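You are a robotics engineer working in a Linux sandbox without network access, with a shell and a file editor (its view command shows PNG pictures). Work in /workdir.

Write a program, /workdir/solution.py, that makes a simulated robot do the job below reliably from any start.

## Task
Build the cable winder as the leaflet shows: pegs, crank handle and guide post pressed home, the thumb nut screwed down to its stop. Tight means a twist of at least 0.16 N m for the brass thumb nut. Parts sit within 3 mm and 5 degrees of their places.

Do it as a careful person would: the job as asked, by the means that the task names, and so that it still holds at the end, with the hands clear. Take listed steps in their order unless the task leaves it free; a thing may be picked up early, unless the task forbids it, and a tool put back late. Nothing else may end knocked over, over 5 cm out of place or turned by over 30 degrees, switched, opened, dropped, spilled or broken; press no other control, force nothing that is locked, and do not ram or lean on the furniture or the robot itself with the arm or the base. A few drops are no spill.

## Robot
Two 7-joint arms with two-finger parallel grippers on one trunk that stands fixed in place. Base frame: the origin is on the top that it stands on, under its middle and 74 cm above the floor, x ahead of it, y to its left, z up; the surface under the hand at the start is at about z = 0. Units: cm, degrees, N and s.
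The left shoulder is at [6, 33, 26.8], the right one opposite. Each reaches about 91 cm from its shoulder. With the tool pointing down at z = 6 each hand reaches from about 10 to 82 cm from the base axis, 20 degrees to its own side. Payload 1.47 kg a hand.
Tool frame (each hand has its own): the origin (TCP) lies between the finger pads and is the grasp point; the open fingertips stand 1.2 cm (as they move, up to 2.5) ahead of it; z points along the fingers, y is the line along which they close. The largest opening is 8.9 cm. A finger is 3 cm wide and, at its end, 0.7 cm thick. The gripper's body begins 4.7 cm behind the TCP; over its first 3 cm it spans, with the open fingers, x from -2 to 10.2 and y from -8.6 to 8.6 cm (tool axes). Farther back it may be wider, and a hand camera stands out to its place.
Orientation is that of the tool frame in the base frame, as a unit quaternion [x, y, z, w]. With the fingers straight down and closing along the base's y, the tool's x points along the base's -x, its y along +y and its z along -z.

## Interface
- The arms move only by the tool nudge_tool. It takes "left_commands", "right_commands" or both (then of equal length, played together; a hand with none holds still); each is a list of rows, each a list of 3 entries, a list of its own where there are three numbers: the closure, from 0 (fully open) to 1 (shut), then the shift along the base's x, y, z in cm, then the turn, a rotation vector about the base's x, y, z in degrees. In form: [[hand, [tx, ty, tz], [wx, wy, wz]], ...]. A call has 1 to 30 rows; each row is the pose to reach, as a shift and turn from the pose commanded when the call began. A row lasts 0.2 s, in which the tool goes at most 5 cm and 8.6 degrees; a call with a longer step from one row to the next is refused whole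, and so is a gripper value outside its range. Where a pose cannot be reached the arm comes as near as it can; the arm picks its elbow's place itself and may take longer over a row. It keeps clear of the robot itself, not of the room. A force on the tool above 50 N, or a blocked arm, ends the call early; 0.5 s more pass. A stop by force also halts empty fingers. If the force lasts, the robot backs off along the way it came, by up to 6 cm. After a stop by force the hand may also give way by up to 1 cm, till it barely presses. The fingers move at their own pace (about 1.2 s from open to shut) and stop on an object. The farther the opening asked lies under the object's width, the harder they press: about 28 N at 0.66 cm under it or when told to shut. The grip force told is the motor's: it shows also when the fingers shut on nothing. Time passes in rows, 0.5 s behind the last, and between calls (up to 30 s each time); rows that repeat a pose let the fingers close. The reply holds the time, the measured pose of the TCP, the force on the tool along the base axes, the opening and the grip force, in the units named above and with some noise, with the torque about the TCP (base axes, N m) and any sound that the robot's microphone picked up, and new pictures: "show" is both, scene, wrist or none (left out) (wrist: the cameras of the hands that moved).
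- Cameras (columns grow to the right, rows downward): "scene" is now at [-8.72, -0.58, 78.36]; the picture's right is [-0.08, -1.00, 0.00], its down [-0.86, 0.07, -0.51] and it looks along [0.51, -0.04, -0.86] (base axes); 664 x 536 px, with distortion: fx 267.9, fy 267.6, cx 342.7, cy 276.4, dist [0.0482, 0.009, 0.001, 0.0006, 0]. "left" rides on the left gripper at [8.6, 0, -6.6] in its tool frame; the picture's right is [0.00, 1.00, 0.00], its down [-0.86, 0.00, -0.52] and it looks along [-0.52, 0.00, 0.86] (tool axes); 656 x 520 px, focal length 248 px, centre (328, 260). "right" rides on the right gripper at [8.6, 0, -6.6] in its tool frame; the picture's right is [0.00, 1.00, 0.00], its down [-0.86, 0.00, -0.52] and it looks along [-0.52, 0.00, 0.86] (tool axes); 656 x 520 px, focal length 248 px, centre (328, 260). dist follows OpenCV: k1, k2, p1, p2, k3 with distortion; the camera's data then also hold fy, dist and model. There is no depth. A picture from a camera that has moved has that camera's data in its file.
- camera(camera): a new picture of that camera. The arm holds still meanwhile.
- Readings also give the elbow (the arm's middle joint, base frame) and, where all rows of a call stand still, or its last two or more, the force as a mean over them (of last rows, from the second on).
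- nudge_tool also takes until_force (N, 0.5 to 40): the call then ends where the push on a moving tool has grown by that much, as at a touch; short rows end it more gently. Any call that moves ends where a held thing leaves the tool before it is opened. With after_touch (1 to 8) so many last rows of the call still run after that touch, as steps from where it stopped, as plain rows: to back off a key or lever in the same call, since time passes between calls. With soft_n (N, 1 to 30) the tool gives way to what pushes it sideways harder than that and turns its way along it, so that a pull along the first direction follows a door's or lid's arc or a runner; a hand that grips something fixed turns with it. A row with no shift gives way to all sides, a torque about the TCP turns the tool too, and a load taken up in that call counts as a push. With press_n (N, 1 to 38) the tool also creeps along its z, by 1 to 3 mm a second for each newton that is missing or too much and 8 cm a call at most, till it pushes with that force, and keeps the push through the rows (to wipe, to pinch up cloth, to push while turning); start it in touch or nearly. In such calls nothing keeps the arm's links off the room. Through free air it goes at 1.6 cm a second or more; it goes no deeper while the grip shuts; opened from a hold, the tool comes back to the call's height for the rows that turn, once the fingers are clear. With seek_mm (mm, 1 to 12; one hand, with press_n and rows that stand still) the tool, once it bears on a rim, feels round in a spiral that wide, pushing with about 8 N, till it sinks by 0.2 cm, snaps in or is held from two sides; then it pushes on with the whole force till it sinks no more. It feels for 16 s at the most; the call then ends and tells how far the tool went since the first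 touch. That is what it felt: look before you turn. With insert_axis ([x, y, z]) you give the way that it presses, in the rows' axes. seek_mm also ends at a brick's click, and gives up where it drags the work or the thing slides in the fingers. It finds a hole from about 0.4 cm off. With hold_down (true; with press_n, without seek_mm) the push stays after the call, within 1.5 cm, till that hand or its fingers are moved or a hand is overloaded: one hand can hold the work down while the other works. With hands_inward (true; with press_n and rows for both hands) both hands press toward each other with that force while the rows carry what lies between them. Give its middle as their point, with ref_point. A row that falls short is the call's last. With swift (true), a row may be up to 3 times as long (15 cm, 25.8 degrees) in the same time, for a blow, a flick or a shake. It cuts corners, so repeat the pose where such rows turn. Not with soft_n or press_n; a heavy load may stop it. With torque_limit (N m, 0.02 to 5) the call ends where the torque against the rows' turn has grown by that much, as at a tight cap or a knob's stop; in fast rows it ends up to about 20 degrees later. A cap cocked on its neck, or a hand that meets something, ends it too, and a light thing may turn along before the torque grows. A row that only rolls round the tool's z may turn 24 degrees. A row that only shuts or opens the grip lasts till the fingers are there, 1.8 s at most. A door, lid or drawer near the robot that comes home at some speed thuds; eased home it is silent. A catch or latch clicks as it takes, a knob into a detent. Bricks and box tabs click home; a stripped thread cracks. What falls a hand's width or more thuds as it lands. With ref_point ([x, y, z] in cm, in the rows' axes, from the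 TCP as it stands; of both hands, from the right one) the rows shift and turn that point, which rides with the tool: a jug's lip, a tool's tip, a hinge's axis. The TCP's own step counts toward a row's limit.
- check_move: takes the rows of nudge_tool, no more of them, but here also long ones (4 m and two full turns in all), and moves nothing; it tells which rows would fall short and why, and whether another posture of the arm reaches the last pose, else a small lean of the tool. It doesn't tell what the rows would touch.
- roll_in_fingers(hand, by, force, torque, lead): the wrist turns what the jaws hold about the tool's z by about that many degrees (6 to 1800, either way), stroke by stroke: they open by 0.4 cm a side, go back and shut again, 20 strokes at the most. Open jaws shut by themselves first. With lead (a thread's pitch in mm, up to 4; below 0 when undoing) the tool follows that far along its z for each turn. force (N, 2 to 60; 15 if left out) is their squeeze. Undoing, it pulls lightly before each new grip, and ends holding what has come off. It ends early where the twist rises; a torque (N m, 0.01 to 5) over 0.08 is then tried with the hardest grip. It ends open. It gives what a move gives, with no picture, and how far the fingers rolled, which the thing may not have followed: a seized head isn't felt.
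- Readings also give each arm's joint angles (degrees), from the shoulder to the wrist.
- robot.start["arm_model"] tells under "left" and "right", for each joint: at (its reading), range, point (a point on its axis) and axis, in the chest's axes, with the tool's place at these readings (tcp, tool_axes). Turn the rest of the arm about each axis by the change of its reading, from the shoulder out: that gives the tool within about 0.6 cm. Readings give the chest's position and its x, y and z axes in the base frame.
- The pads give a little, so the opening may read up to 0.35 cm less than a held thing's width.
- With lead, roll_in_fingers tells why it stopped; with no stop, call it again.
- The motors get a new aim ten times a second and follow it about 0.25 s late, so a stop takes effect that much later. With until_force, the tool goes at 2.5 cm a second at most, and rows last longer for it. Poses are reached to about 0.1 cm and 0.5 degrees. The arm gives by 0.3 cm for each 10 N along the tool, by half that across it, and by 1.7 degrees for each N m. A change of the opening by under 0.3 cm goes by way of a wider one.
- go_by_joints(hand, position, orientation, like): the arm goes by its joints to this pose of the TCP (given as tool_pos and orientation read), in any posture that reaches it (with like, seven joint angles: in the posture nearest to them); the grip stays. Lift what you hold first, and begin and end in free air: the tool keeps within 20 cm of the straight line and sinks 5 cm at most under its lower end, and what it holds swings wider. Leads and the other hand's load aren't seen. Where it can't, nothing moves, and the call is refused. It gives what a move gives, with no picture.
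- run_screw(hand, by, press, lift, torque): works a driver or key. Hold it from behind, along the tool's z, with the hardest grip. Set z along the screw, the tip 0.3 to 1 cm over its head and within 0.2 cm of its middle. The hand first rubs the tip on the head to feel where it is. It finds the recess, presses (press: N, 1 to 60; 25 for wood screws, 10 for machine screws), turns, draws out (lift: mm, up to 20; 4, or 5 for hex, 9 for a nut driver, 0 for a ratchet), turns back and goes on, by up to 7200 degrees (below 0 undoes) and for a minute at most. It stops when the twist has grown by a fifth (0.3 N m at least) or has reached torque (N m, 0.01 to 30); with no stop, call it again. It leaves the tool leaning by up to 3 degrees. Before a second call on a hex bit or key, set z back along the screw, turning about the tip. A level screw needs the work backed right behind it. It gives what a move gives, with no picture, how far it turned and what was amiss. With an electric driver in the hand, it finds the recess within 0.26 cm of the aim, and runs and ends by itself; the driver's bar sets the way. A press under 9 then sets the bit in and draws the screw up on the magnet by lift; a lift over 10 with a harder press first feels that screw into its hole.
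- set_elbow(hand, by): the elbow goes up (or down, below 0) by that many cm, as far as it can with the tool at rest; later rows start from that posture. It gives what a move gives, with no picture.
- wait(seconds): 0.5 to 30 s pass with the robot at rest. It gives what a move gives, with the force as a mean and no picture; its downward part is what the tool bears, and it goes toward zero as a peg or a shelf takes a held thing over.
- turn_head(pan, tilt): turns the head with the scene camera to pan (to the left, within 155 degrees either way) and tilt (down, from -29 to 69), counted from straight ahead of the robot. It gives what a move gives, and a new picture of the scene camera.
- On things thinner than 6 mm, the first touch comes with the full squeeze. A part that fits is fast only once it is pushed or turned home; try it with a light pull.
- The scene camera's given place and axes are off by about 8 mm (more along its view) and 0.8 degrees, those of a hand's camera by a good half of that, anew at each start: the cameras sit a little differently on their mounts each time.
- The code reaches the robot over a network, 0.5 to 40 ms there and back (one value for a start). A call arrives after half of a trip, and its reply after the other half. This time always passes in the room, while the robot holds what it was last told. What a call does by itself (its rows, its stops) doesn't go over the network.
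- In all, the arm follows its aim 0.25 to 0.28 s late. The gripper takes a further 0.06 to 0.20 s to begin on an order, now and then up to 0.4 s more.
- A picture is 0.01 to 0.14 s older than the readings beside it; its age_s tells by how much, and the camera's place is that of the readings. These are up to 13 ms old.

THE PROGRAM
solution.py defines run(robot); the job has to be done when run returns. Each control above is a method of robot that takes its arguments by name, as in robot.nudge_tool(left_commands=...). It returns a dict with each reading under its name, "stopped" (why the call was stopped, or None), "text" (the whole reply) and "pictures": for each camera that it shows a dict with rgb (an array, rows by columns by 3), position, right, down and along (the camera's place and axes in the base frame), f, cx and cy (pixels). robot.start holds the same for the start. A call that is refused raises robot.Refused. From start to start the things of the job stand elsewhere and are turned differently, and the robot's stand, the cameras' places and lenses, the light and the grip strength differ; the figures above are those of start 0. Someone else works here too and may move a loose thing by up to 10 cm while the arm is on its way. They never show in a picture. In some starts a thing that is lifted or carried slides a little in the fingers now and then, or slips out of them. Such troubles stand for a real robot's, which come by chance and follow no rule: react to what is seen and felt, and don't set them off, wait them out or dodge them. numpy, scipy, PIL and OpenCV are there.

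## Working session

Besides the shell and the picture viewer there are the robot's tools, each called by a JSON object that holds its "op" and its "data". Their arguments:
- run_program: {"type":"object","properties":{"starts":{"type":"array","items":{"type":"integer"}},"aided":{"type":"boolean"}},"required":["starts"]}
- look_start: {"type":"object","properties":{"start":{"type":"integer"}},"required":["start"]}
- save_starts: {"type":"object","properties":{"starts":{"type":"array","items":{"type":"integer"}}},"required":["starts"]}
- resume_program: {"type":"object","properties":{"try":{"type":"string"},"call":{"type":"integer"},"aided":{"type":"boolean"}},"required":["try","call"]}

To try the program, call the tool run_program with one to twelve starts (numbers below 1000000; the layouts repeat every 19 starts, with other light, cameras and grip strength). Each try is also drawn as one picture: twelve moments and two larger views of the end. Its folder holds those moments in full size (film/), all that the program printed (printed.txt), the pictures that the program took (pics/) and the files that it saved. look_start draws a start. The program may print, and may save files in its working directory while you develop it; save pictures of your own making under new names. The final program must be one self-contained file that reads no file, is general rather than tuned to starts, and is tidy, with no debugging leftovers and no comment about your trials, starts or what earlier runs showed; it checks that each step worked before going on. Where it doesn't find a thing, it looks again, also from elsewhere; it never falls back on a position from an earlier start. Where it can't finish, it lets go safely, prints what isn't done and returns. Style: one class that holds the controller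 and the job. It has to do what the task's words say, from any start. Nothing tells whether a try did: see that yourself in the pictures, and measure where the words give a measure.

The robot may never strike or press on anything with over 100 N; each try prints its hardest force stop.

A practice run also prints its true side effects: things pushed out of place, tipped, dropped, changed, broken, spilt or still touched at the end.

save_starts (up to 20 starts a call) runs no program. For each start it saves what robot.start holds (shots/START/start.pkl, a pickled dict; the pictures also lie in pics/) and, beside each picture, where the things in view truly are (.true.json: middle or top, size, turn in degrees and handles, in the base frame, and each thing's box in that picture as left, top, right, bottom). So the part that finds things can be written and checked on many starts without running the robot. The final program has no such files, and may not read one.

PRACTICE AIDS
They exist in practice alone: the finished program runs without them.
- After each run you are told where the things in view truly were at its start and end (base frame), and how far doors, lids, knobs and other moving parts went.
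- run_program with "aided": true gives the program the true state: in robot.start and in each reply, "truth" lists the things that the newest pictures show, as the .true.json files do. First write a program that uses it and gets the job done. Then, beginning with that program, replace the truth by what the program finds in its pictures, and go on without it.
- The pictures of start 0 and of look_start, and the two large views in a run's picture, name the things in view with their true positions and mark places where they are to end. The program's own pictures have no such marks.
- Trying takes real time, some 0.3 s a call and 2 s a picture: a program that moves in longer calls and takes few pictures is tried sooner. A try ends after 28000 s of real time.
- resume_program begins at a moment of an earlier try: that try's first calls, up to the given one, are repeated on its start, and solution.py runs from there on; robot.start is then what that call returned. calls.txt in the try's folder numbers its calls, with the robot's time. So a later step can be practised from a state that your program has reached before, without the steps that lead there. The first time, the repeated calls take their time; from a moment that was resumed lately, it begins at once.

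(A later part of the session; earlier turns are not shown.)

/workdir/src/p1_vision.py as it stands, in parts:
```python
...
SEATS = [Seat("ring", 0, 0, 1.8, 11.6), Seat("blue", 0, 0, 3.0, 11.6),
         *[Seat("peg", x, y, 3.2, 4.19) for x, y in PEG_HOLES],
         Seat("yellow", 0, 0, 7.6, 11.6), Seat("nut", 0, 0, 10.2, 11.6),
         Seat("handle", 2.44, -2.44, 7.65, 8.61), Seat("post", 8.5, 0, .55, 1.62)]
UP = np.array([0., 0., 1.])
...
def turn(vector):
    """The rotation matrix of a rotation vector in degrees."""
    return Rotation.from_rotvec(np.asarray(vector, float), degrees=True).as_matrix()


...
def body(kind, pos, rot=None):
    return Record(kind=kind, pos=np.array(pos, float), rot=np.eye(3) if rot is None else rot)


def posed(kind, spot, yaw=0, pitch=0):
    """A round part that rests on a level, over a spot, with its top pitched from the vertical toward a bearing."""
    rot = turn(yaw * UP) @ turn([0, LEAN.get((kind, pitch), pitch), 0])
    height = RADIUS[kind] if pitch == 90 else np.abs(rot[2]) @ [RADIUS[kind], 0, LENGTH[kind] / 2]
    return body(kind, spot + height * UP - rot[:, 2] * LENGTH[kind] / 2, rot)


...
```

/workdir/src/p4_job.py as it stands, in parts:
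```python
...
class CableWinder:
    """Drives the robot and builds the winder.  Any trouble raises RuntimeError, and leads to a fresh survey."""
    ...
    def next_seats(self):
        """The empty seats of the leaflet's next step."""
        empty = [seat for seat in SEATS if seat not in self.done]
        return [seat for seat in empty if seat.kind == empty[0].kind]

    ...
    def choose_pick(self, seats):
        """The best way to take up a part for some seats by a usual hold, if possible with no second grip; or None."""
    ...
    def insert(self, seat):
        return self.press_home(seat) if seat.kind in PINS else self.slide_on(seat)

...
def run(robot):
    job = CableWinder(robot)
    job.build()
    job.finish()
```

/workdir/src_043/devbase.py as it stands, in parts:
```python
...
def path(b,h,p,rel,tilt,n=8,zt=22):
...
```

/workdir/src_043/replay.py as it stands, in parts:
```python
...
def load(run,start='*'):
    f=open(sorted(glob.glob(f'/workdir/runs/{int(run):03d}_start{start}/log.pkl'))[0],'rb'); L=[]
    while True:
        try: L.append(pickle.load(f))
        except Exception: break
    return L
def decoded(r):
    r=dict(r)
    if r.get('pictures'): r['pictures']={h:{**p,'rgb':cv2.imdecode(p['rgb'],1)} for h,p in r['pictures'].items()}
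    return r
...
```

```bash
cd /workdir && cat src/p2_find.py
```

```text
from p1_vision import *


# ---------------------------------------------------------------------------- finding things

# Colours against the table's, as the mean and spread of log brightness, log red/green and log green/blue.
TONE = {
    "table": ((0, 0, 0), (.3, .05, .06)),
    "foot": ((-.32, -.34, .03), (.45, .15, .12)),
    "block": ((-.06, .21, .32), (.4, .08, .13)),
    "blue": ((-.53, -.45, -.59), (.5, .28, .25)),
    "yellow": ((-.2, .15, 1.4), (.5, .1, .5)),
    "ring": ((-.31, .56, .76), (.5, .16, .45)),
    "nut": ((-.5, .23, 1.0), (.6, .12, .45)),
    "peg": ((.05, 0, 0), (.4, .09, .1)),
    "handle": ((-.95, 1.15, .17), (.6, .4, .35)),
    "post": ((-1.41, 0, .05), (.5, .18, .22)),
}
CELL = .5
AREA = np.stack(np.meshgrid(np.arange(-6, 72, CELL), np.arange(-68, 58, CELL), 0., indexing="ij"), -1)[:, :, 0]
UNDER_ROBOT = np.any([np.linalg.norm(AREA[..., :2] - base[:2], axis=-1) < 7 for base in (UP, *SHOULDER.values())], 0)


def prepared(view):
    """A view with its colours taken against the table's, and with the strength and direction of its edges."""
    table = AREA[20:104:3, 20:-20:3].reshape(-1, 3)
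    table = table[in_sight(view, table)]
    white = np.median(sample(view.image, project(view, table)), 0) if len(table) else view.image.mean((0, 1))
    logs = np.log(view.image / white + .03).astype(np.float32)
    view.tone = np.dstack([logs.mean(2), logs[..., 0] - logs[..., 1], logs[..., 1] - logs[..., 2]])
    soft = cv2.GaussianBlur(np.log(view.image + 25), (0, 0), .6)
    across, down = (cv2.Sobel(soft, -1, *order, scale=1 / 8) for order in ((1, 0), (0, 1)))
    products = np.dstack([np.mean(a * b, 2) for a, b in ((across, across), (across, down), (down, down))])
    view.tensor = cv2.GaussianBlur(products, (0, 0), 1)
    view.busy = cv2.GaussianBlur(np.minimum(np.sqrt(products[..., 0] + products[..., 2]) / .02, 1) ** 2, (0, 0), 4)
    view.table_seen = in_sight(view, AREA.reshape(-1, 3) + UP).reshape(AREA.shape[:2])
    return view


def likeness(view, kind, points):
    """How well the colours at some points suit a kind of thing, from 0 to 1."""
    mean, spread = TONE[kind]
    return np.exp(-.5 * np.sum(((sample(view.tone, project(view, points)) - mean) / spread) ** 2, -1))


def busyness(view, points):
    """How rich in edges a picture is round some points, from 0 to 1."""
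    return sample(view.busy, project(view, points))


def edginess(view, points, tangents):
    """How clearly edges run through some points along the given directions, from -1 to 1."""
    spots = project(view, points)
    x, y = np.moveaxis(unit(project(view, points + .01 * tangents) - spots), -1, 0)
    xx, xy, yy = np.moveaxis(sample(view.tensor, spots), -1, 0)
    along = xx * x * x + 2 * xy * x * y + yy * y * y
    return (xx + yy - 2 * along) / (xx + yy + .008 ** 2)


def from_above(views, measure):
    """A measure over the table's cells, as the mean of the views that show them, the nearer counting more."""
    weights = [view.table_seen * (30 / np.linalg.norm(AREA - view.eye, axis=-1)) ** 2 for view in views]
    return sum(weight * measure(view) for weight, view in zip(weights, views)) / (sum(weights) + .05)


def flat_scores(views, kind, height=0):
    """How well a plate or a disc suits each cell of the table, for each of its turns."""
    likely = from_above(views, lambda view: likeness(view, kind, AREA + (height + FACE[kind]) * UP))
    patch = AREA[:57, :57] - AREA[28, 28] + .5 * UP
    scores = []
    for yaw in range(0, 360 if kind in PLATE else 1, 5):
        shape = inside(body(kind, [0, 0, 0], turn([0, 0, yaw])), patch).astype(np.float32)
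        border = cv2.dilate(shape, np.ones((5, 5))) - shape
        scores.append(cv2.filter2D(likely, -1, shape / shape.sum() - border / border.sum()))
    return np.array(scores)


def rough_flat(views, kind, riders=()):
    """The rough place of a plate or a disc on the table, helped by the discs that ride on it; or None."""
    scores = flat_scores(views, kind) + sum(flat_scores(views, rider.kind, rider.z) for rider in riders)
    yaw, *cell = np.unravel_index(scores.argmax(), scores.shape)
    return body(kind, AREA[tuple(cell)], turn(5 * yaw * UP)) if scores.max() > .15 else None


def turned_to_holes(views, thing):
    """A plate or a disc, turned the way in which the pictures show its holes best."""
    ways = [turned(thing, angle * thing.rot[:, 2]) for angle in range(0, 360, 180 if thing.kind in PLATE else 2)]
    points, tangents, _ = map(np.concatenate, zip(*[circle(*hole, 12) for hole in HOLES[thing.kind]]))
    points = np.concatenate([way.pos + points @ way.rot.T for way in ways])
    tangents = np.concatenate([tangents @ way.rot.T for way in ways])
    scores = sum(edginess(view, points, tangents) * in_sight(view, points) / np.sum((thing.pos - view.eye) ** 2)
                 for view in views)
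    return ways[scores.reshape(len(ways), -1).sum(1).argmax()]


def fit_mounts(views, flats, start):
    """Fit corrections of the hand cameras' mounts, and the flat things' places, to all views together.

    The result holds the corrections and the share of edges found, each for both hands.
    """
    def corrections(x):
        return {"left": start["left"] + x[:6], "right": start["right"] + x[6:12]}

    def corrected(x):
        return [mounted(view, corrections(x)[view.hand]) for view in views]

    def placed(x):
        return [shifted(flat, np.insert(change, 2, 0)) for flat, change in zip(flats, x[12:].reshape(-1, 3))]

    spread = 2 * MOUNT_SPREAD + len(flats) * [.5, .5, 4]
    for reaches in (16, 12, 8, 5, 3, 2), (6, 4, 3, 2, 1.5, 1.5):
        result = fit(lambda x: list(product(corrected(x), placed(x))), spread, reaches)
        start, flats = corrections(result.x), [turned_to_holes(corrected(result.x), flat) for flat in placed(result.x)]
    hands = np.repeat([view.hand for view in views], len(flats))
    shares = {hand: np.average(result.shares, weights=result.counts * (hands == hand) + 1e-6) for hand in SIDE}
    return Record(corrections=start, shares=shares)


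def refined(views, thing, others=(), play=.3, reaches=(4, 3, 2, 1.5), propped=False):
    """A body slid and turned on its support till it suits the pictures; it carries the fit's share.

    One that is propped up on something may also rise and tip.
    """
    def moved(x):
        return shifted(turned(turned(thing, thing.rot[:, :2] @ x[4:]), x[3] * UP), [*x[:3], 0])

    round_one = thing.kind in SMALL
    spin = 4 * (not round_one or abs(thing.rot[2, 2]) < .99)
    spread = np.maximum([play, play, .4 * propped, spin, 8 * (propped and not round_one), 8 * propped], 1e-3)
    result = fit(lambda x: list(product(views, [moved(x)])), spread, reaches, lambda x: others)
    return Record(**vars(moved(result.x)), share=result.share, count=result.counts.sum())


def footprint(thing):
    """The table's cells under a plate or a disc."""
    return inside(thing, AREA + (thing.pos[2] + .5) * UP)


def around(things, margin):
    """The table's cells within a margin of some things."""
    cells = np.zeros(AREA.shape[:2], bool)
    for thing in things:
        cells[tuple(cell_of(surface(thing)).T)] = True
    return distance_transform_edt(~cells) * CELL <= margin


def cell_of(points):
    return np.clip(np.round((points - AREA[0, 0])[..., :2] / CELL).astype(int), 0, np.array(AREA.shape[:2]) - 1)


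def surface(thing):
    """Points that cover a body closely."""
    points = []
    if thing.kind in PROFILE:
        corners = np.array(PROFILE[thing.kind], float)
        for start, end in zip(corners, corners[1:]):
            for radius, z in np.linspace(start, end, int(2 + np.linalg.norm(end - start) / .5)):
                points.append(circle(0, 0, z, radius, int(6 + 12 * radius))[0])
    if thing.kind in PLATE:
        low, high, half, top, _ = PLATE[thing.kind]
        points.append(list(product(np.linspace(low, high, 33), np.linspace(-half, half, 22), [top])))
    return thing.pos + np.concatenate(points) @ thing.rot.T


def clutter_heights(views, known):
    """A guess at the height of all that is neither table nor a known thing: the wider, the taller."""
    coloured = (from_above(views, lambda view: likeness(view, "table", AREA) ** .5) < .2) & ~around(known, .8)
    plain = from_above(views, lambda view: (likeness(view, "table", AREA) > .05) * (busyness(view, AREA) < .4))
    wide = cv2.GaussianBlur(np.maximum(plain, around(known, 2)), (0, 0), 2 / CELL) < .45
    backdrop = cv2.morphologyEx(np.uint8(wide & (AREA[..., 0] > 40)), cv2.MORPH_OPEN, np.ones((5, 31)))
    wide |= np.maximum.accumulate(backdrop) > 0
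    return np.maximum(3 * coloured, wide * (1 + 1.4 * CELL * distance_transform_edt(wide)))


def colour_match(view, kind, middles):
    """How well the colours round some points suit a small part."""
    reach = .6 * RADIUS[kind] if kind not in PINS else .3
    return likeness(view, kind, middles + circle(0, 0, 0, reach, 4)[0][:, None]).mean(0)


@cache
def outlines(kind):
    """A sample of a small part's edge points and tangents, for each 10 degrees between its axis and the eye."""
    samples = []
    for angle in range(5, 180, 10):
        eye = 30 * turn([0, angle, 0])[:, 2] + UP * LENGTH[kind] / 2
        points, tangents, outward = model_edges(kind, eye)
        seen = np.flatnonzero(~hidden(points + .04 * outward, eye, [body(kind, [0, 0, 0])]))
        chosen = seen[np.linspace(0, len(seen) - 1, 32).astype(int)]
        samples.append((points[chosen] - UP * LENGTH[kind] / 2, tangents[chosen]))
    return np.array(samples)


def ridge(view, middles, along, across):
    """Whether a picture is brighter along some stretches than on both sides of them, from 0 to 1."""
    lines = middles + np.outer([-1, 0, 1], along)[:, None]
    left, middle, right = (sample(view.tone, project(view, lines + side * across))[..., 0] for side in (-1, 0, 1))
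    return np.clip(np.mean(middle - np.maximum(left, right), 0) / .1, 0, 1)


def outline_scores(views, kind, middles, axis):
    """How well a small part's outline and colour suit the pictures, at many places.

    A peg has the table's colour; one that has fallen over shows by the light along its back.
    """
    total, weights = np.zeros(len(middles)), np.full(len(middles), .7)
    for view in views:
        seen = in_sight(view, middles)
        rays = view.eye - middles[seen]
        side = unit(np.cross(axis, rays))
        frames = np.stack([np.cross(side, axis), side, 0 * side + axis], 1)
        outline = outlines(kind)[(np.degrees(np.arccos(unit(rays) @ axis)) // 10).astype(int)]
        edges = edginess(view, middles[seen, None] + outline[:, 0] @ frames, outline[:, 1] @ frames).mean(1)
        if kind == "peg" and axis[2] < .5:
            edges *= ridge(view, middles[seen], 1.1 * axis, .75 * side)
        weight = (30 / np.linalg.norm(rays, axis=1)) ** 2
        total[seen] += weight * np.maximum(edges, 0) * np.sqrt(colour_match(view, kind, middles[seen]))
        weights[seen] += weight
    return total / weights


def candidates(views, kind, cells, level, pitch):
    """Likely places of a small part that rests with a pitch at a level, over some cells."""
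    middles = AREA + centre(posed(kind, level * UP, 0, pitch))
    promise = cells * from_above(views, lambda view: likeness(view, kind, middles) * busyness(view, middles))
    cells = promise > np.sort(promise, None)[-300 if kind != "peg" else -700 if pitch else -15000]
    cells = cv2.resize(cv2.dilate(np.uint8(cells), None), None, fx=2, fy=2, interpolation=cv2.INTER_NEAREST) > 0
    middles = middles[0, 0] + (np.argwhere(cells) - .5) @ np.eye(2, 3) * CELL / 2
    yaws = range(0, 360 if pitch else 1, 10)
    scores = np.array([outline_scores(views, kind, middles, posed(kind, UP, yaw, pitch).rot[:, 2]) for yaw in yaws])
    best = np.zeros(cells.shape)
    best[cells] = scores.max(0)
    peaks = ((best == cv2.dilate(best, np.ones((5, 5)))) * (best - cv2.GaussianBlur(best, (0, 0), 4)))[cells]
    return [posed(kind, [*middles[index, :2], level], yaws[scores[:, index].argmax()], pitch)
            for index in np.argsort(-peaks)[:12 if kind == "peg" else 4] if peaks[index] > .03]


def either_way(views, part, others, bias=0., propped=False):
    """A fitted small part, turned end for end if that matters and suits the pictures better."""
    if part.share < .3 or not (part.kind == "nut" or (part.kind in PINS and not is_upright(part))):
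        return part
    other_way = refined(views, flipped(part), others, propped=propped)
    return other_way if other_way.share > part.share + bias else part


def evidence(part):
    """By how much a fitted part's share of edges lies above what chance can give."""
    return part.share - .46 - 1.9 / np.sqrt(part.count) if part.count > 60 else -1


def is_plausible(views, part, others):
    """Whether a fitted small part has the right colour, and room among the other things."""
    middle = centre(part)[None]
    colours = [colour_match(view, part.kind, middle)[0] for view in views if in_sight(view, middle)[0]]
    clash = any(inside(other, middle)[0] or (other.kind != "block" and inside(other, surface(part)).mean() > .2)
                or (other.kind in SMALL and np.linalg.norm(centre(other) - middle) < 1.2) for other in others)
    return max(colours, default=0) > .35 and not clash


def resting_places(views, known):
    """Cells, level and pitch of a small part: on the table, in the block's holes, on a flat thing or on its edge."""
    flats = [thing for thing in known if thing.kind in FACE]
    tops = [(footprint(flat), flat.pos[2] + FACE[flat.kind]) for flat in flats]
    holes = [(footprint(flat), .85) for flat in flats if flat.kind == "block"]
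    covered = np.any([cells for cells, _ in tops], 0)
    table = [((clutter_heights(views, known) < 7) & ~covered & ~UNDER_ROBOT, 0)]
    edges = [((distance_transform_edt(~covered) * CELL < 3.5) & (distance_transform_edt(covered) * CELL < 1.5), 0)]
    ways = (table + holes, 0), (table, 90), (tops, 0), (tops, 90), (edges, 72), (edges, 55), (edges, 35)
    return [(cells, level, pitch) for supports, pitch in ways for cells, level in supports]


def find_small(views, wanted, known, earlier):
    """The wanted small parts, where they last were or anywhere else; a weak match counts if no better one turns up."""
    def accept(least):
        for part in sorted(fitted, key=evidence, reverse=True):
            if part.kind in missing and evidence(part) > least and is_plausible(views, part, known + found):
                found.append(part)
                missing.remove(part.kind)

    found, missing, fitted = [], list(wanted), [refined(views, part, known) for part in earlier]
    accept(.07)
    for (cells, level, pitch), kind in product(resting_places(views, known), SMALL):
        others, propped = known + found, 0 < pitch < 90
        for guess in candidates(views, kind, cells, level, pitch) if kind in missing else []:
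            fitted.append(either_way(views, refined(views, guess, others, propped=propped), others, propped=propped))
        accept(.07)
    accept(0)
    return found


def find_flat(views, kind, known):
    """The block or a loose disc, in a list that is empty if it isn't seen.  A disc may have fallen onto something."""
    rough = rough_flat(views, kind)
    if rough is None:
        return []
    flat = refined(views, rough, known, .5, (6, 4, 2))
    if flat.share < .6 and kind in DISCS:
        guesses = [posed(kind, rough.pos + level * UP) for level in (.8, 1.7)]
        guesses += [posed(kind, rough.pos, yaw, pitch) for yaw in range(0, 360, 45) for pitch in (10, 20)]
        fitted = [refined(views, guess, known, .8, (10, 7, 4, 3, 2), propped=True) for guess in guesses]
        flat = best_fit([flat] + [disc for disc in fitted if disc.share > flat.share + .1])
    flat = refined(views, turned_to_holes(views, flat), known)
    return [flat] if flat.share > .5 else []
```

```bash
cd /workdir && cat src/res.txt src/drop.txt; cat > t55.py <<'E'
import sys,time,cProfile,pstats; sys.path.insert(0,'src')
from p4_job import *
class R: start={'head pan, tilt':[0,60]}
j=CableWinder(R()); j.foot=j.spool=body('foot',[25.46,3.46,0],turn(-100*UP)); j.done=SEATS[:2]+[SEATS[2],SEATS[4]]; j.is_reachable=lambda w:True
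j.loose=[body('block',[31.48,-19.5,0],turn(-90*UP)),posed('peg',np.array([23.3,-22.5,0]),85,90),posed('peg',np.array([38.9,-19.4,0]),-90,90)]
cProfile.run('w=j.choose_pick(j.next_seats())','/tmp/p')
pstats.Stats('/tmp/p').sort_stats('cumtime').print_stats(10)
E
python3 t55.py | tail -20
```

```text
# ---- resume test
_init=CableWinder.__init__
def _resumed(s,robot):
    _init(s,robot)
    is60=abs(robot.start['right_tool_pos'][0]-33.15)<.5
    c={'left': [0.0987, -0.1602, -0.104, 0.1359, -0.0235, 0.057], 'right': [-0.1187, -0.3587, -0.0872, 0.5598, -0.0752, -0.4528]} if is60 else {'left': [0.034, -0.1453, -0.6615, 0.0136, -0.2278, -0.1724], 'right': [0.1612, -0.2309, -0.47, -0.3429, 0.2496, 0.2181]}
    s.correction={k:np.array(v) for k,v in c.items()}; s.calibrated=s.started=True; s.lost=False
    s.foot=s.spool=body('foot',[25.87,1.42,0],turn(177*UP)) if is60 else body('foot',[29.69,4.52,0],turn(-88.9*UP))
    s.done=SEATS[:8] if is60 else SEATS[:2]
    s.closure={h:1-robot.start[h+'_grip_width']/8.9 for h in SIDE}
CableWinder.__init__=_resumed
# ---- recovery test: lets go of some parts on their way, unknown to the job
import random as _rnd
_travel=CableWinder.travel
_drops={}
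_P={'ring':.6,'blue':0,'peg':.3,'yellow':0,'nut':.7,'handle':.5,'post':.5}
def _dropping(s,hand,pose):
    key=len(s.done)
    if s.hand==hand and s.is_holding() and key not in _drops:
        _drops[key]=1
        if _rnd.random()<_P[s.hold.kind]:
            s.make_room(hand); s.parked.discard(hand)
            steps=subdivide([s.pose(hand),*s.way(hand,pose)],3,6.5); n=_rnd.randrange(len(steps))+1
            if n>4: s.move(hand,steps[:n-4],3.01)
            part=steps[max(0,n-4):n+2]; rows=s.rows(hand,part)
            for r in rows[hand+'_commands'][-5:]: r[0]=1-(s.hold.width+.7)/8.9
            s.reply=s.robot.nudge_tool(**rows); c=s.closure[hand]
            s.set_opening(hand,s.hold.width+.7); s.set_opening(hand,8.9*(1-c)); at=s.pose(hand)[0]
            s.robot.wait(seconds=2); s.reply=s.robot.nudge_tool(**s.rows(hand,[s.pose(hand)]),show='both')
            print('DROPPED',s.hold.kind,'at',at,[(np.array(t['centre']),t['tilt']) for t in s.reply.get('truth') or [] if _NAMES[s.hold.kind] in t['name']])
            raise RuntimeError('test drop')
    return _travel(s,hand,pose)
CableWinder.travel=_dropping
TRIES=7
Wed Dec 23 04:55:57 2026    /tmp/p

         831068 function calls (830853 primitive calls) in 1.025 seconds

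   Ordered by: cumulative time
   List reduced from 149 to 10 due to restriction <10>

   ncalls  tottime  percall  cumtime  percall filename:lineno(function)
        1    0.000    0.000    1.025    1.025 {built-in method builtins.exec}
        1    0.000    0.000    1.025    1.025 <string>:1(<module>)
        1    0.000    0.000    1.025    1.025 /workdir/src/p4_job.py:391(choose_pick)
       22    0.001    0.000    0.694    0.032 /workdir/src/p4_job.py:382(picks)
       23    0.014    0.001    0.548    0.024 /workdir/src/p4_job.py:341(obstacles)
     8282    0.086    0.000    0.477    0.000 /workdir/src/p1_vision.py:142(circle)
       24    0.001    0.000    0.450    0.019 /workdir/src/p3_plan.py:168(postures)
  367/160    0.000    0.000    0.426    0.003 {built-in method builtins.min}
      153    0.000    0.000    0.426    0.003 /workdir/src/p3_plan.py:187(<genexpr>)
       86    0.007    0.000    0.426    0.005 /workdir/src/p3_plan.py:174(crowding)
```

```bash
cd /workdir && grep -nE "PICK|Trouble|take_stock|DROPPED|SET_DOWN|mounted|check" runs/044_start412/printed.txt | awk '/DROPPED handle/{f=1} f' | cut -c1-240 | head -40; grep -nE "PICK|Trouble|DROPPED|SET_DOWN|mounted" runs/044_start412/printed.txt | head -40 | cut -c1-200
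```

```text
685:DROPPED handle aim [ 18.86 -21.86  -0.  ] true [ 18.9 -22.2   0.8] block edge dist 2.6
686:Trouble: test drop.
691:   625 check right right hand would fall short: row 4 (row 4: joint 2, 4 at its end (1 is at the shoulder); short by 2.0 cm and 4
710:  * take_stock missing ['handle']; block[ 26.53 -19.42  -0.  ] post[  9.88 -15.16   0.  ] ['0.28/286']
731:  * take_stock missing ['handle']; block[ 26.53 -19.42  -0.  ] post[  9.9  -15.15   0.  ] ['0.41/1067']
732:Trouble: no handle is found within reach.
757:  * take_stock missing ['handle']; block[ 26.5  -19.41  -0.  ] post[  9.9  -15.15   0.  ] ['0.38/682']
778:  * take_stock missing []; block[ 26.52 -19.41  -0.  ] post[  9.9  -15.14   0.  ] handle[ 18.49 -24.72   0.18] ['0.53/520']
780:   739 check left_ left hand would fall short: row 6, 7, 8 (row 6: the arm would meet the other arm; short by 2.8 cm and 0.0 degr
781:   740 check left_ left hand would fall short: row 5, 6, 7, 8 (row 5: the arm would meet the other arm; short by 0.7 cm and 2.0 d
782:   741 check left_ left hand would fall short: row 5, 6, 7, 8 (row 5: the arm would meet the other arm; short by 2.7 cm and 6.0 d
783:   742 check left_ left hand would fall short: row 6, 7, 8 (row 6: the arm would meet the other arm; short by 3.0 cm and 0.0 degr
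784:   743 check left_ left hand would fall short: row 6, 7, 8 (row 6: the arm would meet the other arm; short by 3.1 cm and 0.0 degr
785:   744 check left_ left hand would fall short: row 5, 6, 7, 8 (row 5: the arm would meet the other arm; short by 0.7 cm and 2.0 d
786:   745 check left_ left hand would fall short: row 6, 7, 8 (row 6: the arm would meet the other arm; short by 2.7 cm and 0.0 degr
787:   746 check left_ left hand would fall short: row 5, 6, 7, 8 (row 5: the arm would meet the other arm; short by 0.9 cm and 2.0 d
788:   747 check left_ left hand would fall short: row 5, 6, 7, 8 (row 5: the arm would meet the other arm; short by 2.7 cm and 6.0 d
789:   748 check left_ left hand would fall short: row 6, 7, 8 (row 6: the arm would meet the other arm; short by 3.2 cm and 0.0 degr
790:   749 check left_ left hand would fall short: row 6, 7, 8 (row 6: the arm would meet the other arm; short by 3.3 cm and 0.0 degr
791:   750 check left_ left hand would fall short: row 5, 6, 7, 8 (row 5: the arm would meet the other arm; short by 0.6 cm and 1.0 d
792:   751 check left_ left hand would fall short: row 5, 6, 7, 8 (row 5: the arm would meet the other arm; short by 2.7 cm and 6.0 d
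793:   752 check left_ left hand would fall short: row 6, 7, 8 (row 6: the arm would meet the other arm; short by 2.7 cm and 0.0 degr
794:   753 check left_ left hand would fall short: row 5, 6, 7, 8 (row 5: the arm would meet the other arm; short by 2.7 cm and 6.0 d
795:   754 check left_ left hand would fall short: row 6, 7, 8 (row 6: the arm would meet the other arm; short by 3.5 cm and 0.0 degr
796:   755 check left_ left hand would fall short: row 6, 7, 8 (row 6: the arm would meet the other arm; short by 3.5 cm and 0.0 degr
797:   756 check left_ left hand would fall short: row 6, 7, 8 (row 6: the arm would meet the other arm; short by 3.2 cm and 0.0 degr
798:   757 check left_ left hand would fall short: row 6, 7, 8 (row 6: the arm would meet the other arm; short by 2.5 cm and 0.0 degr
799:   758 check left_ left hand would fall short: row 5, 6, 7, 8 (row 5: the arm would meet the other arm; short by 0.9 cm and 2.0 d
800:   759 check left_ left hand would fall short: row 6, 7, 8 (row 6: the arm would meet the other arm; short by 3.0 cm and 0.0 degr
801:   760 check left_ left hand would fall short: row 5, 6, 7, 8 (row 5: the arm would meet the other arm; short by 2.7 cm and 6.0 d
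802:   761 check left_ left hand would fall short: row 6, 7, 8 (row 6: the arm would meet the other arm; short by 2.5 cm and 0.0 degr
803:   762 check left_ left hand would fall short: row 6, 7, 8 (row 6: the arm would meet the other arm; short by 2.2 cm and 0.0 degr
804:   763 check left_ left hand would fall short: row 6, 7, 8 (row 6: the arm would meet the other arm; short by 3.0 cm and 0.0 degr
805:   764 check left_ left hand would fall short: row 6, 7, 8 (row 6: the arm would meet the other arm; short by 2.3 cm and 0.0 degr
806:   765 check left_ left hand would fall short: row 5, 6, 7, 8 (row 5: the arm would meet the other arm; short by 1.0 cm and 2.0 d
807:   766 check left_ left hand would fall short: row 5, 6, 7, 8 (row 5: the arm would meet the other arm; short by 3.7 cm and 8.0 d
808:   767 check left_ left hand would fall short: row 6, 7, 8 (row 6: the arm would meet the other arm; short by 2.1 cm and 0.0 degr
809:   768 check left_ left hand would fall short: row 6, 7, 8 (row 6: the arm would meet the other arm; short by 3.1 cm and 0.0 degr
810:   769 check left_ left hand would fall short: row 5, 6, 7, 8 (row 5: the arm would meet the other arm; short by 3.7 cm and 8.0 d
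811:   770 check left_ left hand would fall short: row 6, 7, 8 (row 6: the arm would meet the other arm; short by 2.6 cm and 0.0 degr
29:PICK left ring at [10.6   2.53 -0.  ] tilt -18 swing 126 cost 1.4
63:The ring is mounted.
65:PICK left blue at [17.19 21.03 -0.  ] tilt -18 swing 23 cost 1.2
100:The blue is mounted.
103:PICK left peg at [ 14.69 -11.15   0.  ] tilt 0 swing -11 cost 0.0
125:DROPPED peg aim [ 19.53 -17.13  -0.  ] true [ 19.5 -17.6   0.7] block edge dist 2.0
126:Trouble: test drop.
154:PICK right peg at [ 39.01 -16.56   0.  ] tilt 0 swing -56 cost 0.0
188:The peg is mounted.
190:PICK right peg at [ 26.51 -31.53   0.  ] tilt -18 swing 40 cost 1.2
224:The peg is mounted.
228:PICK left peg at [ 8.06 -2.37  0.  ] tilt -35 swing 56 cost 2.8
251:DROPPED peg aim [18.06 -7.34  0.  ] true [18.1 -7.4  0.7] foot edge dist 2.6
252:Trouble: test drop.
278:PICK right peg at [18.55 -9.94  0.7 ] tilt 0 swing 34 cost 7.0
289:Trouble: the right hand touched something on its way down.
315:PICK left peg at [18.52 -9.93  0.7 ] tilt -0 swing -8 cost 7.0
326:Trouble: the left hand touched something on its way down.
352:PICK right peg at [18.55 -9.94  0.7 ] tilt -0 swing -56 cost 1.4
366:SET_DOWN 
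376:PICK right peg at [35.32  1.55  0.7 ] tilt 55 swing 60 cost 1.8
410:The peg is mounted.
414:PICK left peg at [ 19.67 -20.15   0.7 ] tilt -0 swing 79 cost 2.5
429:SET_DOWN 
438:PICK left peg at [35.32 -3.55  0.7 ] tilt 55 swing -59 cost 1.8
460:DROPPED peg aim [32.33 -6.    0.  ] true [32.4 -6.3  0.7] foot edge dist 2.0
461:Trouble: test drop.
486:PICK right peg at [32.91 -8.82  0.7 ] tilt -0 swing -32 cost 2.2
500:SET_DOWN 
510:PICK right peg at [35.32  1.05  0.7 ] tilt 55 swing 61 cost 1.8
545:The peg is mounted.
548:PICK left yellow at [36.08 24.46  0.  ] tilt -18 swing -45 cost 1.7
583:The yellow is mounted.
585:PICK left nut at [27.02 15.78 -0.  ] tilt -0 swing 99 cost 0.0
592:Trouble: the nut isn't where it was.
618:PICK right nut at [30.69 20.13 -0.  ] tilt -0 swing 55 cost 0.3
660:The nut is mounted.
662:PICK right handle at [11.71  8.85  0.  ] tilt -0 swing -7 cost 0.0
685:DROPPED handle aim [ 18.86 -21.86  -0.  ] true [ 18.9 -22.2   0.8] block edge dist 2.6
686:Trouble: test drop.
```

```bash
cd /workdir && grep -nE "PICK|Trouble|take_stock|DROPPED|SET_DOWN|mounted" runs/044_start412/printed.txt | awk '/DROPPED handle/{f=1} f' | cut -c1-240 | head -30; sed -n 278,290p runs/044_start412/printed.txt | cut -c1-200;  sed -n 315,327p runs/044_start412/printed.txt | cut -c1-200; cat src/data.py src/rl.py | head -60
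```

```text
685:DROPPED handle aim [ 18.86 -21.86  -0.  ] true [ 18.9 -22.2   0.8] block edge dist 2.6
686:Trouble: test drop.
710:  * take_stock missing ['handle']; block[ 26.53 -19.42  -0.  ] post[  9.88 -15.16   0.  ] ['0.28/286']
731:  * take_stock missing ['handle']; block[ 26.53 -19.42  -0.  ] post[  9.9  -15.15   0.  ] ['0.41/1067']
732:Trouble: no handle is found within reach.
757:  * take_stock missing ['handle']; block[ 26.5  -19.41  -0.  ] post[  9.9  -15.15   0.  ] ['0.38/682']
778:  * take_stock missing []; block[ 26.52 -19.41  -0.  ] post[  9.9  -15.14   0.  ] handle[ 18.49 -24.72   0.18] ['0.53/520']
830:Trouble: no handle is found within reach.
853:  * take_stock missing []; block[ 26.51 -19.42  -0.  ] post[  9.88 -15.16   0.  ] handle[ 18.5  -24.74   0.18] ['0.69/481']
904:Trouble: no handle is found within reach.
930:  * take_stock missing []; block[ 26.51 -19.4   -0.  ] post[  9.89 -15.15   0.  ] handle[ 18.49 -24.72   0.18] ['0.69/479']
932:PICK left handle at [ 18.49 -24.72   0.18] tilt -0 swing 68 cost 2.3
947:SET_DOWN 
956:PICK left handle at [35.17 -2.29  0.79] tilt 55 swing -76 cost 1.8
991:The handle is mounted.
1018:PICK left post at [  9.89 -15.15   0.  ] tilt -18 swing 100 cost 1.2
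1042:DROPPED post aim [ 33.55 -21.15  -0.  ] true [ 33.3 -21.5   0.9] block edge dist 1.8
1043:Trouble: test drop.
1067:  * take_stock missing []; block[ 26.52 -19.42  -0.  ] post[ 33.15 -24.93   0.69] ['0.31/415']
1068:PICK right post at [ 33.15 -24.93   0.69] tilt 0 swing -25 cost 2.2
1082:SET_DOWN 
1093:PICK left post at [37.77  2.93  0.69] tilt 55 swing -20 cost 2.3
1128:The post is mounted.
PICK right peg at [18.55 -9.94  0.7 ] tilt 0 swing 34 cost 7.0
   252 t497 nudge r 20 [27.3, -13.55, 19.44] F [-0.6, 0.5, 0.2] w 3.18 0.0 e53  
   253 t500 nudge r 13 [17.94, -6.66, 17.58] F [-0.2, -0.4, 0.3] w 3.18 0.1 e54  
   254 t500 nudge r 1 [17.97, -6.64, 17.59] F [-0.6, 0.0, 0.6] w 3.18 0.1 e54 show=wrist  
  * track_part [18.57 -9.88  0.7 ] ['0.56'] ['0.56/101']
   255 t506 nudge r 9 [17.97, -6.5, 5.11] F [-0.9, 0.2, 0.1] w 3.18 0.1 e57 until_force=6  
   256 t507 nudge r 1 [17.97, -6.49, 5.14] F [-0.1, 0.2, 0.4] w 3.18 0.0 e57 show=wrist  
  * track_part [18.51 -9.9   0.7 ] ['0.63', '0.46'] ['0.46/108']
   257 t508 nudge r 1 [18.0, -6.57, 4.79] F [1.1, -0.1, 0.4] w 3.18 0.1 e57 until_force=6  
   258 t509 nudge r 1 [18.0, -6.58, 3.51] F [0.0, -0.3, 2.2] w 3.18 0.0 e56 until_force=6  
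   259 t510 nudge r 1 [18.0, -6.6, 3.51] F [-0.4, -0.7, 2.5] w 3.18 0.0 e56 until_force=6 stopped in row 1 (right hand): the force on the tool changed by as muc 
Trouble: the right hand touched something on its way down.
RECOVER 
PICK left peg at [18.52 -9.93  0.7 ] tilt -0 swing -8 cost 7.0
   290 t568 nudge l 20 [29.43, 4.13, 19.0] F [0.6, -0.4, 0.0] w 3.14 0.0 e56  
   291 t570 nudge l 10 [17.89, -6.5, 17.48] F [0.6, -0.1, 0.0] w 3.14 0.0 e56  
   292 t571 nudge l 1 [17.9, -6.52, 17.5] F [0.0, 0.0, 0.8] w 3.14 0.1 e56 show=wrist  
  * track_part [18.6  -9.97  0.7 ] ['0.77'] ['0.77/111']
   293 t577 nudge l 9 [17.91, -6.73, 5.3] F [0.5, -0.1, 0.2] w 3.14 0.0 e55 until_force=6  
   294 t577 nudge l 1 [17.92, -6.74, 5.34] F [0.3, 0.4, 0.2] w 3.14 0.0 e55 show=wrist  
  * track_part [18.56 -9.92  0.7 ] ['0.66', '0.62'] ['0.62/98']
   295 t578 nudge l 1 [18.07, -6.59, 4.75] F [0.9, -0.6, 0.3] w 3.14 0.1 e55 until_force=6  
   296 t579 nudge l 1 [18.04, -6.66, 3.52] F [-0.8, 1.2, 2.2] w 3.2 0.1 e55 until_force=6  
   297 t580 nudge l 1 [18.04, -6.64, 3.52] F [1.3, 0.3, -0.7] w 3.2 0.3 e55 until_force=6 stopped in row 1 (left hand): the force on the tool changed by as much 
Trouble: the left hand touched something on its way down.
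RECOVER 
import sys; sys.path.insert(0,'/workdir/src')
import pickle, glob, numpy as np, rl
KIND={'winder foot':'foot','orange bearing ring':'ring','blue disc':'blue','yellow disc':'yellow','winding peg':'peg','brass thumb nut':'nut','red crank handle':'handle','black guide post':'post','peg block':'block'}
RUN={**{s:13 for s in (0,1,2,3,4,6,7,8,9)},**{s:14 for s in (10,11,12,13,14,15,16,18)},5:12,17:12}
def truth_of(L):
    T={}
    for n,k,r in L:
        if not isinstance(r,dict): continue
        for t in r.get('truth',[]) or []:
            if t['name'] in KIND: T[(t['name'],tuple(t['centre']))]=t
    return list(T.values())
def survey(V,s):
    L=rl.load(RUN[s],s); views=[]
    for n,k,r in L[1:]:
        if n=='nudge_tool' and r.get('pictures'):
            for h in r['pictures']: views.append(V.mounted(V.make_view(r,h),np.zeros(6)))
    return views,truth_of(L),L
def tbody(V,t):
    k=KIND[t['name']]; c=np.array(t['centre'],float); R=V.turn([0,0,t['yaw']])
    if k=='foot': return V.body(k,np.r_[c[:2],0]-2.46*R[:,0],R)
    if t['tilt']>45: return V.body(k,c,R)
    return V.body(k,np.r_[c[:2],t['foot_top_z'][0]],R)
import pickle, numpy as np, glob
from scipy.spatial.transform import Rotation as Rot
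def load(run,start='*'):
    f=open(glob.glob(f'/workdir/runs/{int(run):03d}_start{start}/log.pkl')[0],'rb'); L=[]
    while True:
        try: L.append(pickle.load(f))
        except Exception: break
    return L
import cv2
def sheet(ims,path,cols=3,scale=1):
    ims=[cv2.resize(im,None,fx=scale,fy=scale,interpolation=cv2.INTER_CUBIC if scale>1 else cv2.INTER_AREA) if scale!=1 else im for im in ims]
    h=max(i.shape[0] for i in ims); w=max(i.shape[1] for i in ims)
    W=np.zeros((h*((len(ims)+cols-1)//cols),w*cols,3),np.uint8)
    for i,im in enumerate(ims): W[h*(i//cols):h*(i//cols)+im.shape[0],w*(i%cols):w*(i%cols)+im.shape[1]]=im
    cv2.imwrite(path,W[:,:,::-1])
def pic(L,i,h=None):
    P=L[i][2]['pictures']; return P[h] if h else list(P.values())[0]
def overlay(V,view,things,half=None,at=None,zoom=4,others=()):
    im=(255*(view.rgb/255.)**0.75).astype(np.uint8)
    if at is None:
        t=things[0]; h=max(z for r,z in V.PROFILE.get(t.kind,[(0,1)]))
        at=V.project(view,(t.pos+t.rot[:,2]*h/2)[None])[0]
    if half is None:
        s=V.visible_edges(view,things[0])[1]
        if len(s): at=(s.min(0)+s.max(0))/2; half=int(np.max(s.max(0)-s.min(0))/2+12)
        else: half=50
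    N=480; z=N/(2*half)
    M=np.array([[z,0,N/2-z*at[0]],[0,z,N/2-z*at[1]]])
    out=cv2.warpAffine(im,M,(N,N),flags=cv2.INTER_CUBIC)
    for t in things:
        for s in V.visible_edges(view,t,others)[1]:
            q=M@[s[0],s[1],1]; cv2.circle(out,(int(q[0]*16),int(q[1]*16)),20,(255,0,255) if t.kind not in('handle',) else (0,255,0),-1,cv2.LINE_AA,4)
    return out
```

```bash
cd /workdir && ls shots | head -30; python3 - <<'E'
import json,glob
f=sorted(glob.glob('shots/0/pics/*scene*.true.json')+glob.glob('shots/0/*scene*.true.json'))[0]
T=json.load(open(f))
T=T if isinstance(T,list) else T.get('things',T)
for t in T: print({k:v for k,v in t.items() if k not in('box',)})
E
cat > t56.py <<'E'
import sys; sys.path.insert(0,'src')
from replay import *
for run,st,ns in ((44,'412',(256,294)),(44,'415',(403,525))):
    L=load(run,st)
    for n in ns:
        r=decoded(L[n][2]); h,p=list(r['pictures'].items())[0]
        im=(255*(p['rgb']/255.)**.7).astype(np.uint8)
        globals().setdefault('ims',[]).append(im)
cv2.imwrite('v/x.png',np.vstack([np.hstack(ims[:2]),np.hstack(ims[2:])])[:,:,::-1])
E
python3 t56.py
```

```text
0
1
10
11
12
13
14
15
16
17
18
2
3
4
5
6
7
8
9
{'name': 'winder foot', 'centre': [32.9, -4.5, 5.8], 'size': [15.6, 9.6, 11.6], 'yaw': -105.0, 'tilt': 0, 'foot_top_z': [0.0, 11.6]}
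{'name': 'orange bearing ring', 'centre': [21.5, 5.0, 0.6], 'size': [2.8, 2.7, 1.2], 'yaw': -130.0, 'tilt': 0, 'foot_top_z': [0.0, 1.2]}
{'name': 'blue disc', 'centre': [18.6, 13.9, 1.6], 'size': [9.2, 9.2, 3.2], 'yaw': 94.0, 'tilt': 0, 'foot_top_z': [0.0, 3.2]}
{'name': 'yellow disc', 'centre': [33.5, 13.2, 1.3], 'size': [9.2, 9.2, 2.5], 'yaw': -67.0, 'tilt': 0, 'foot_top_z': [0.0, 2.5]}
{'name': 'winding peg', 'centre': [15.9, -20.3, 2.7], 'size': [1.4, 1.4, 5.3], 'yaw': 177.0, 'tilt': 0, 'foot_top_z': [0.0, 5.3]}
{'name': 'winding peg', 'centre': [39.0, -16.5, 2.7], 'size': [1.4, 1.4, 5.3], 'yaw': 4.0, 'tilt': 0, 'foot_top_z': [0.0, 5.3]}
{'name': 'winding peg', 'centre': [21.9, -21.5, 2.7], 'size': [1.4, 1.4, 5.3], 'yaw': -85.0, 'tilt': 0, 'foot_top_z': [0.0, 5.3]}
{'name': 'winding peg', 'centre': [19.5, -30.3, 2.7], 'size': [1.4, 1.4, 5.3], 'yaw': 29.0, 'tilt': 0, 'foot_top_z': [0.0, 5.3]}
{'name': 'brass thumb nut', 'centre': [28.7, 25.9, 0.7], 'size': [3.0, 2.9, 1.4], 'yaw': 137.0, 'tilt': 0, 'foot_top_z': [0.0, 1.4]}
{'name': 'red crank handle', 'centre': [39.2, -31.5, 2.7], 'size': [1.6, 1.6, 5.3], 'yaw': 130.0, 'tilt': 0, 'foot_top_z': [0.0, 5.3]}
{'name': 'black guide post', 'centre': [14.7, -5.5, 3.6], 'size': [1.8, 1.8, 7.1], 'yaw': 97.0, 'tilt': 0, 'foot_top_z': [0.0, 7.1]}
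{'name': 'peg block', 'centre': [31.5, -24.5, 0.9], 'size': [13.6, 10.0, 1.8], 'yaw': -90.0, 'tilt': 0, 'foot_top_z': [0.0, 1.8]}
{'name': 'cable winder leaflet', 'centre': [61.3, -5.7, 13.3], 'size': [42.0, 19.3, 26.5], 'yaw': -89.0, 'tilt': 0, 'foot_top_z': [0.0, 26.5]}
{'name': 'black fuse cap', 'centre': [41.5, 28.5, 1.3], 'size': [2.4, 2.4, 2.6], 'yaw': 90.0, 'tilt': 0, 'foot_top_z': [0.0, 2.6]}
{'name': 'ceramic fuse', 'centre': [42.8, 35.5, 2.0], 'size': [0.6, 0.6, 3.2], 'yaw': 90.0, 'tilt': 0, 'foot_top_z': [0.4, 3.6]}
{'name': 'light switch rocker', 'centre': [73.5, -47.0, 45.3], 'handles': [[73.6, -47.0, 43.3]], 'moves': 'turns', 'axis': [0.0, -1.0, 0.0], 'pivot': [73.6, -47.0, 45.3], 'now': 7.0, 'shut_open': [-7.0, 7.0]}
```

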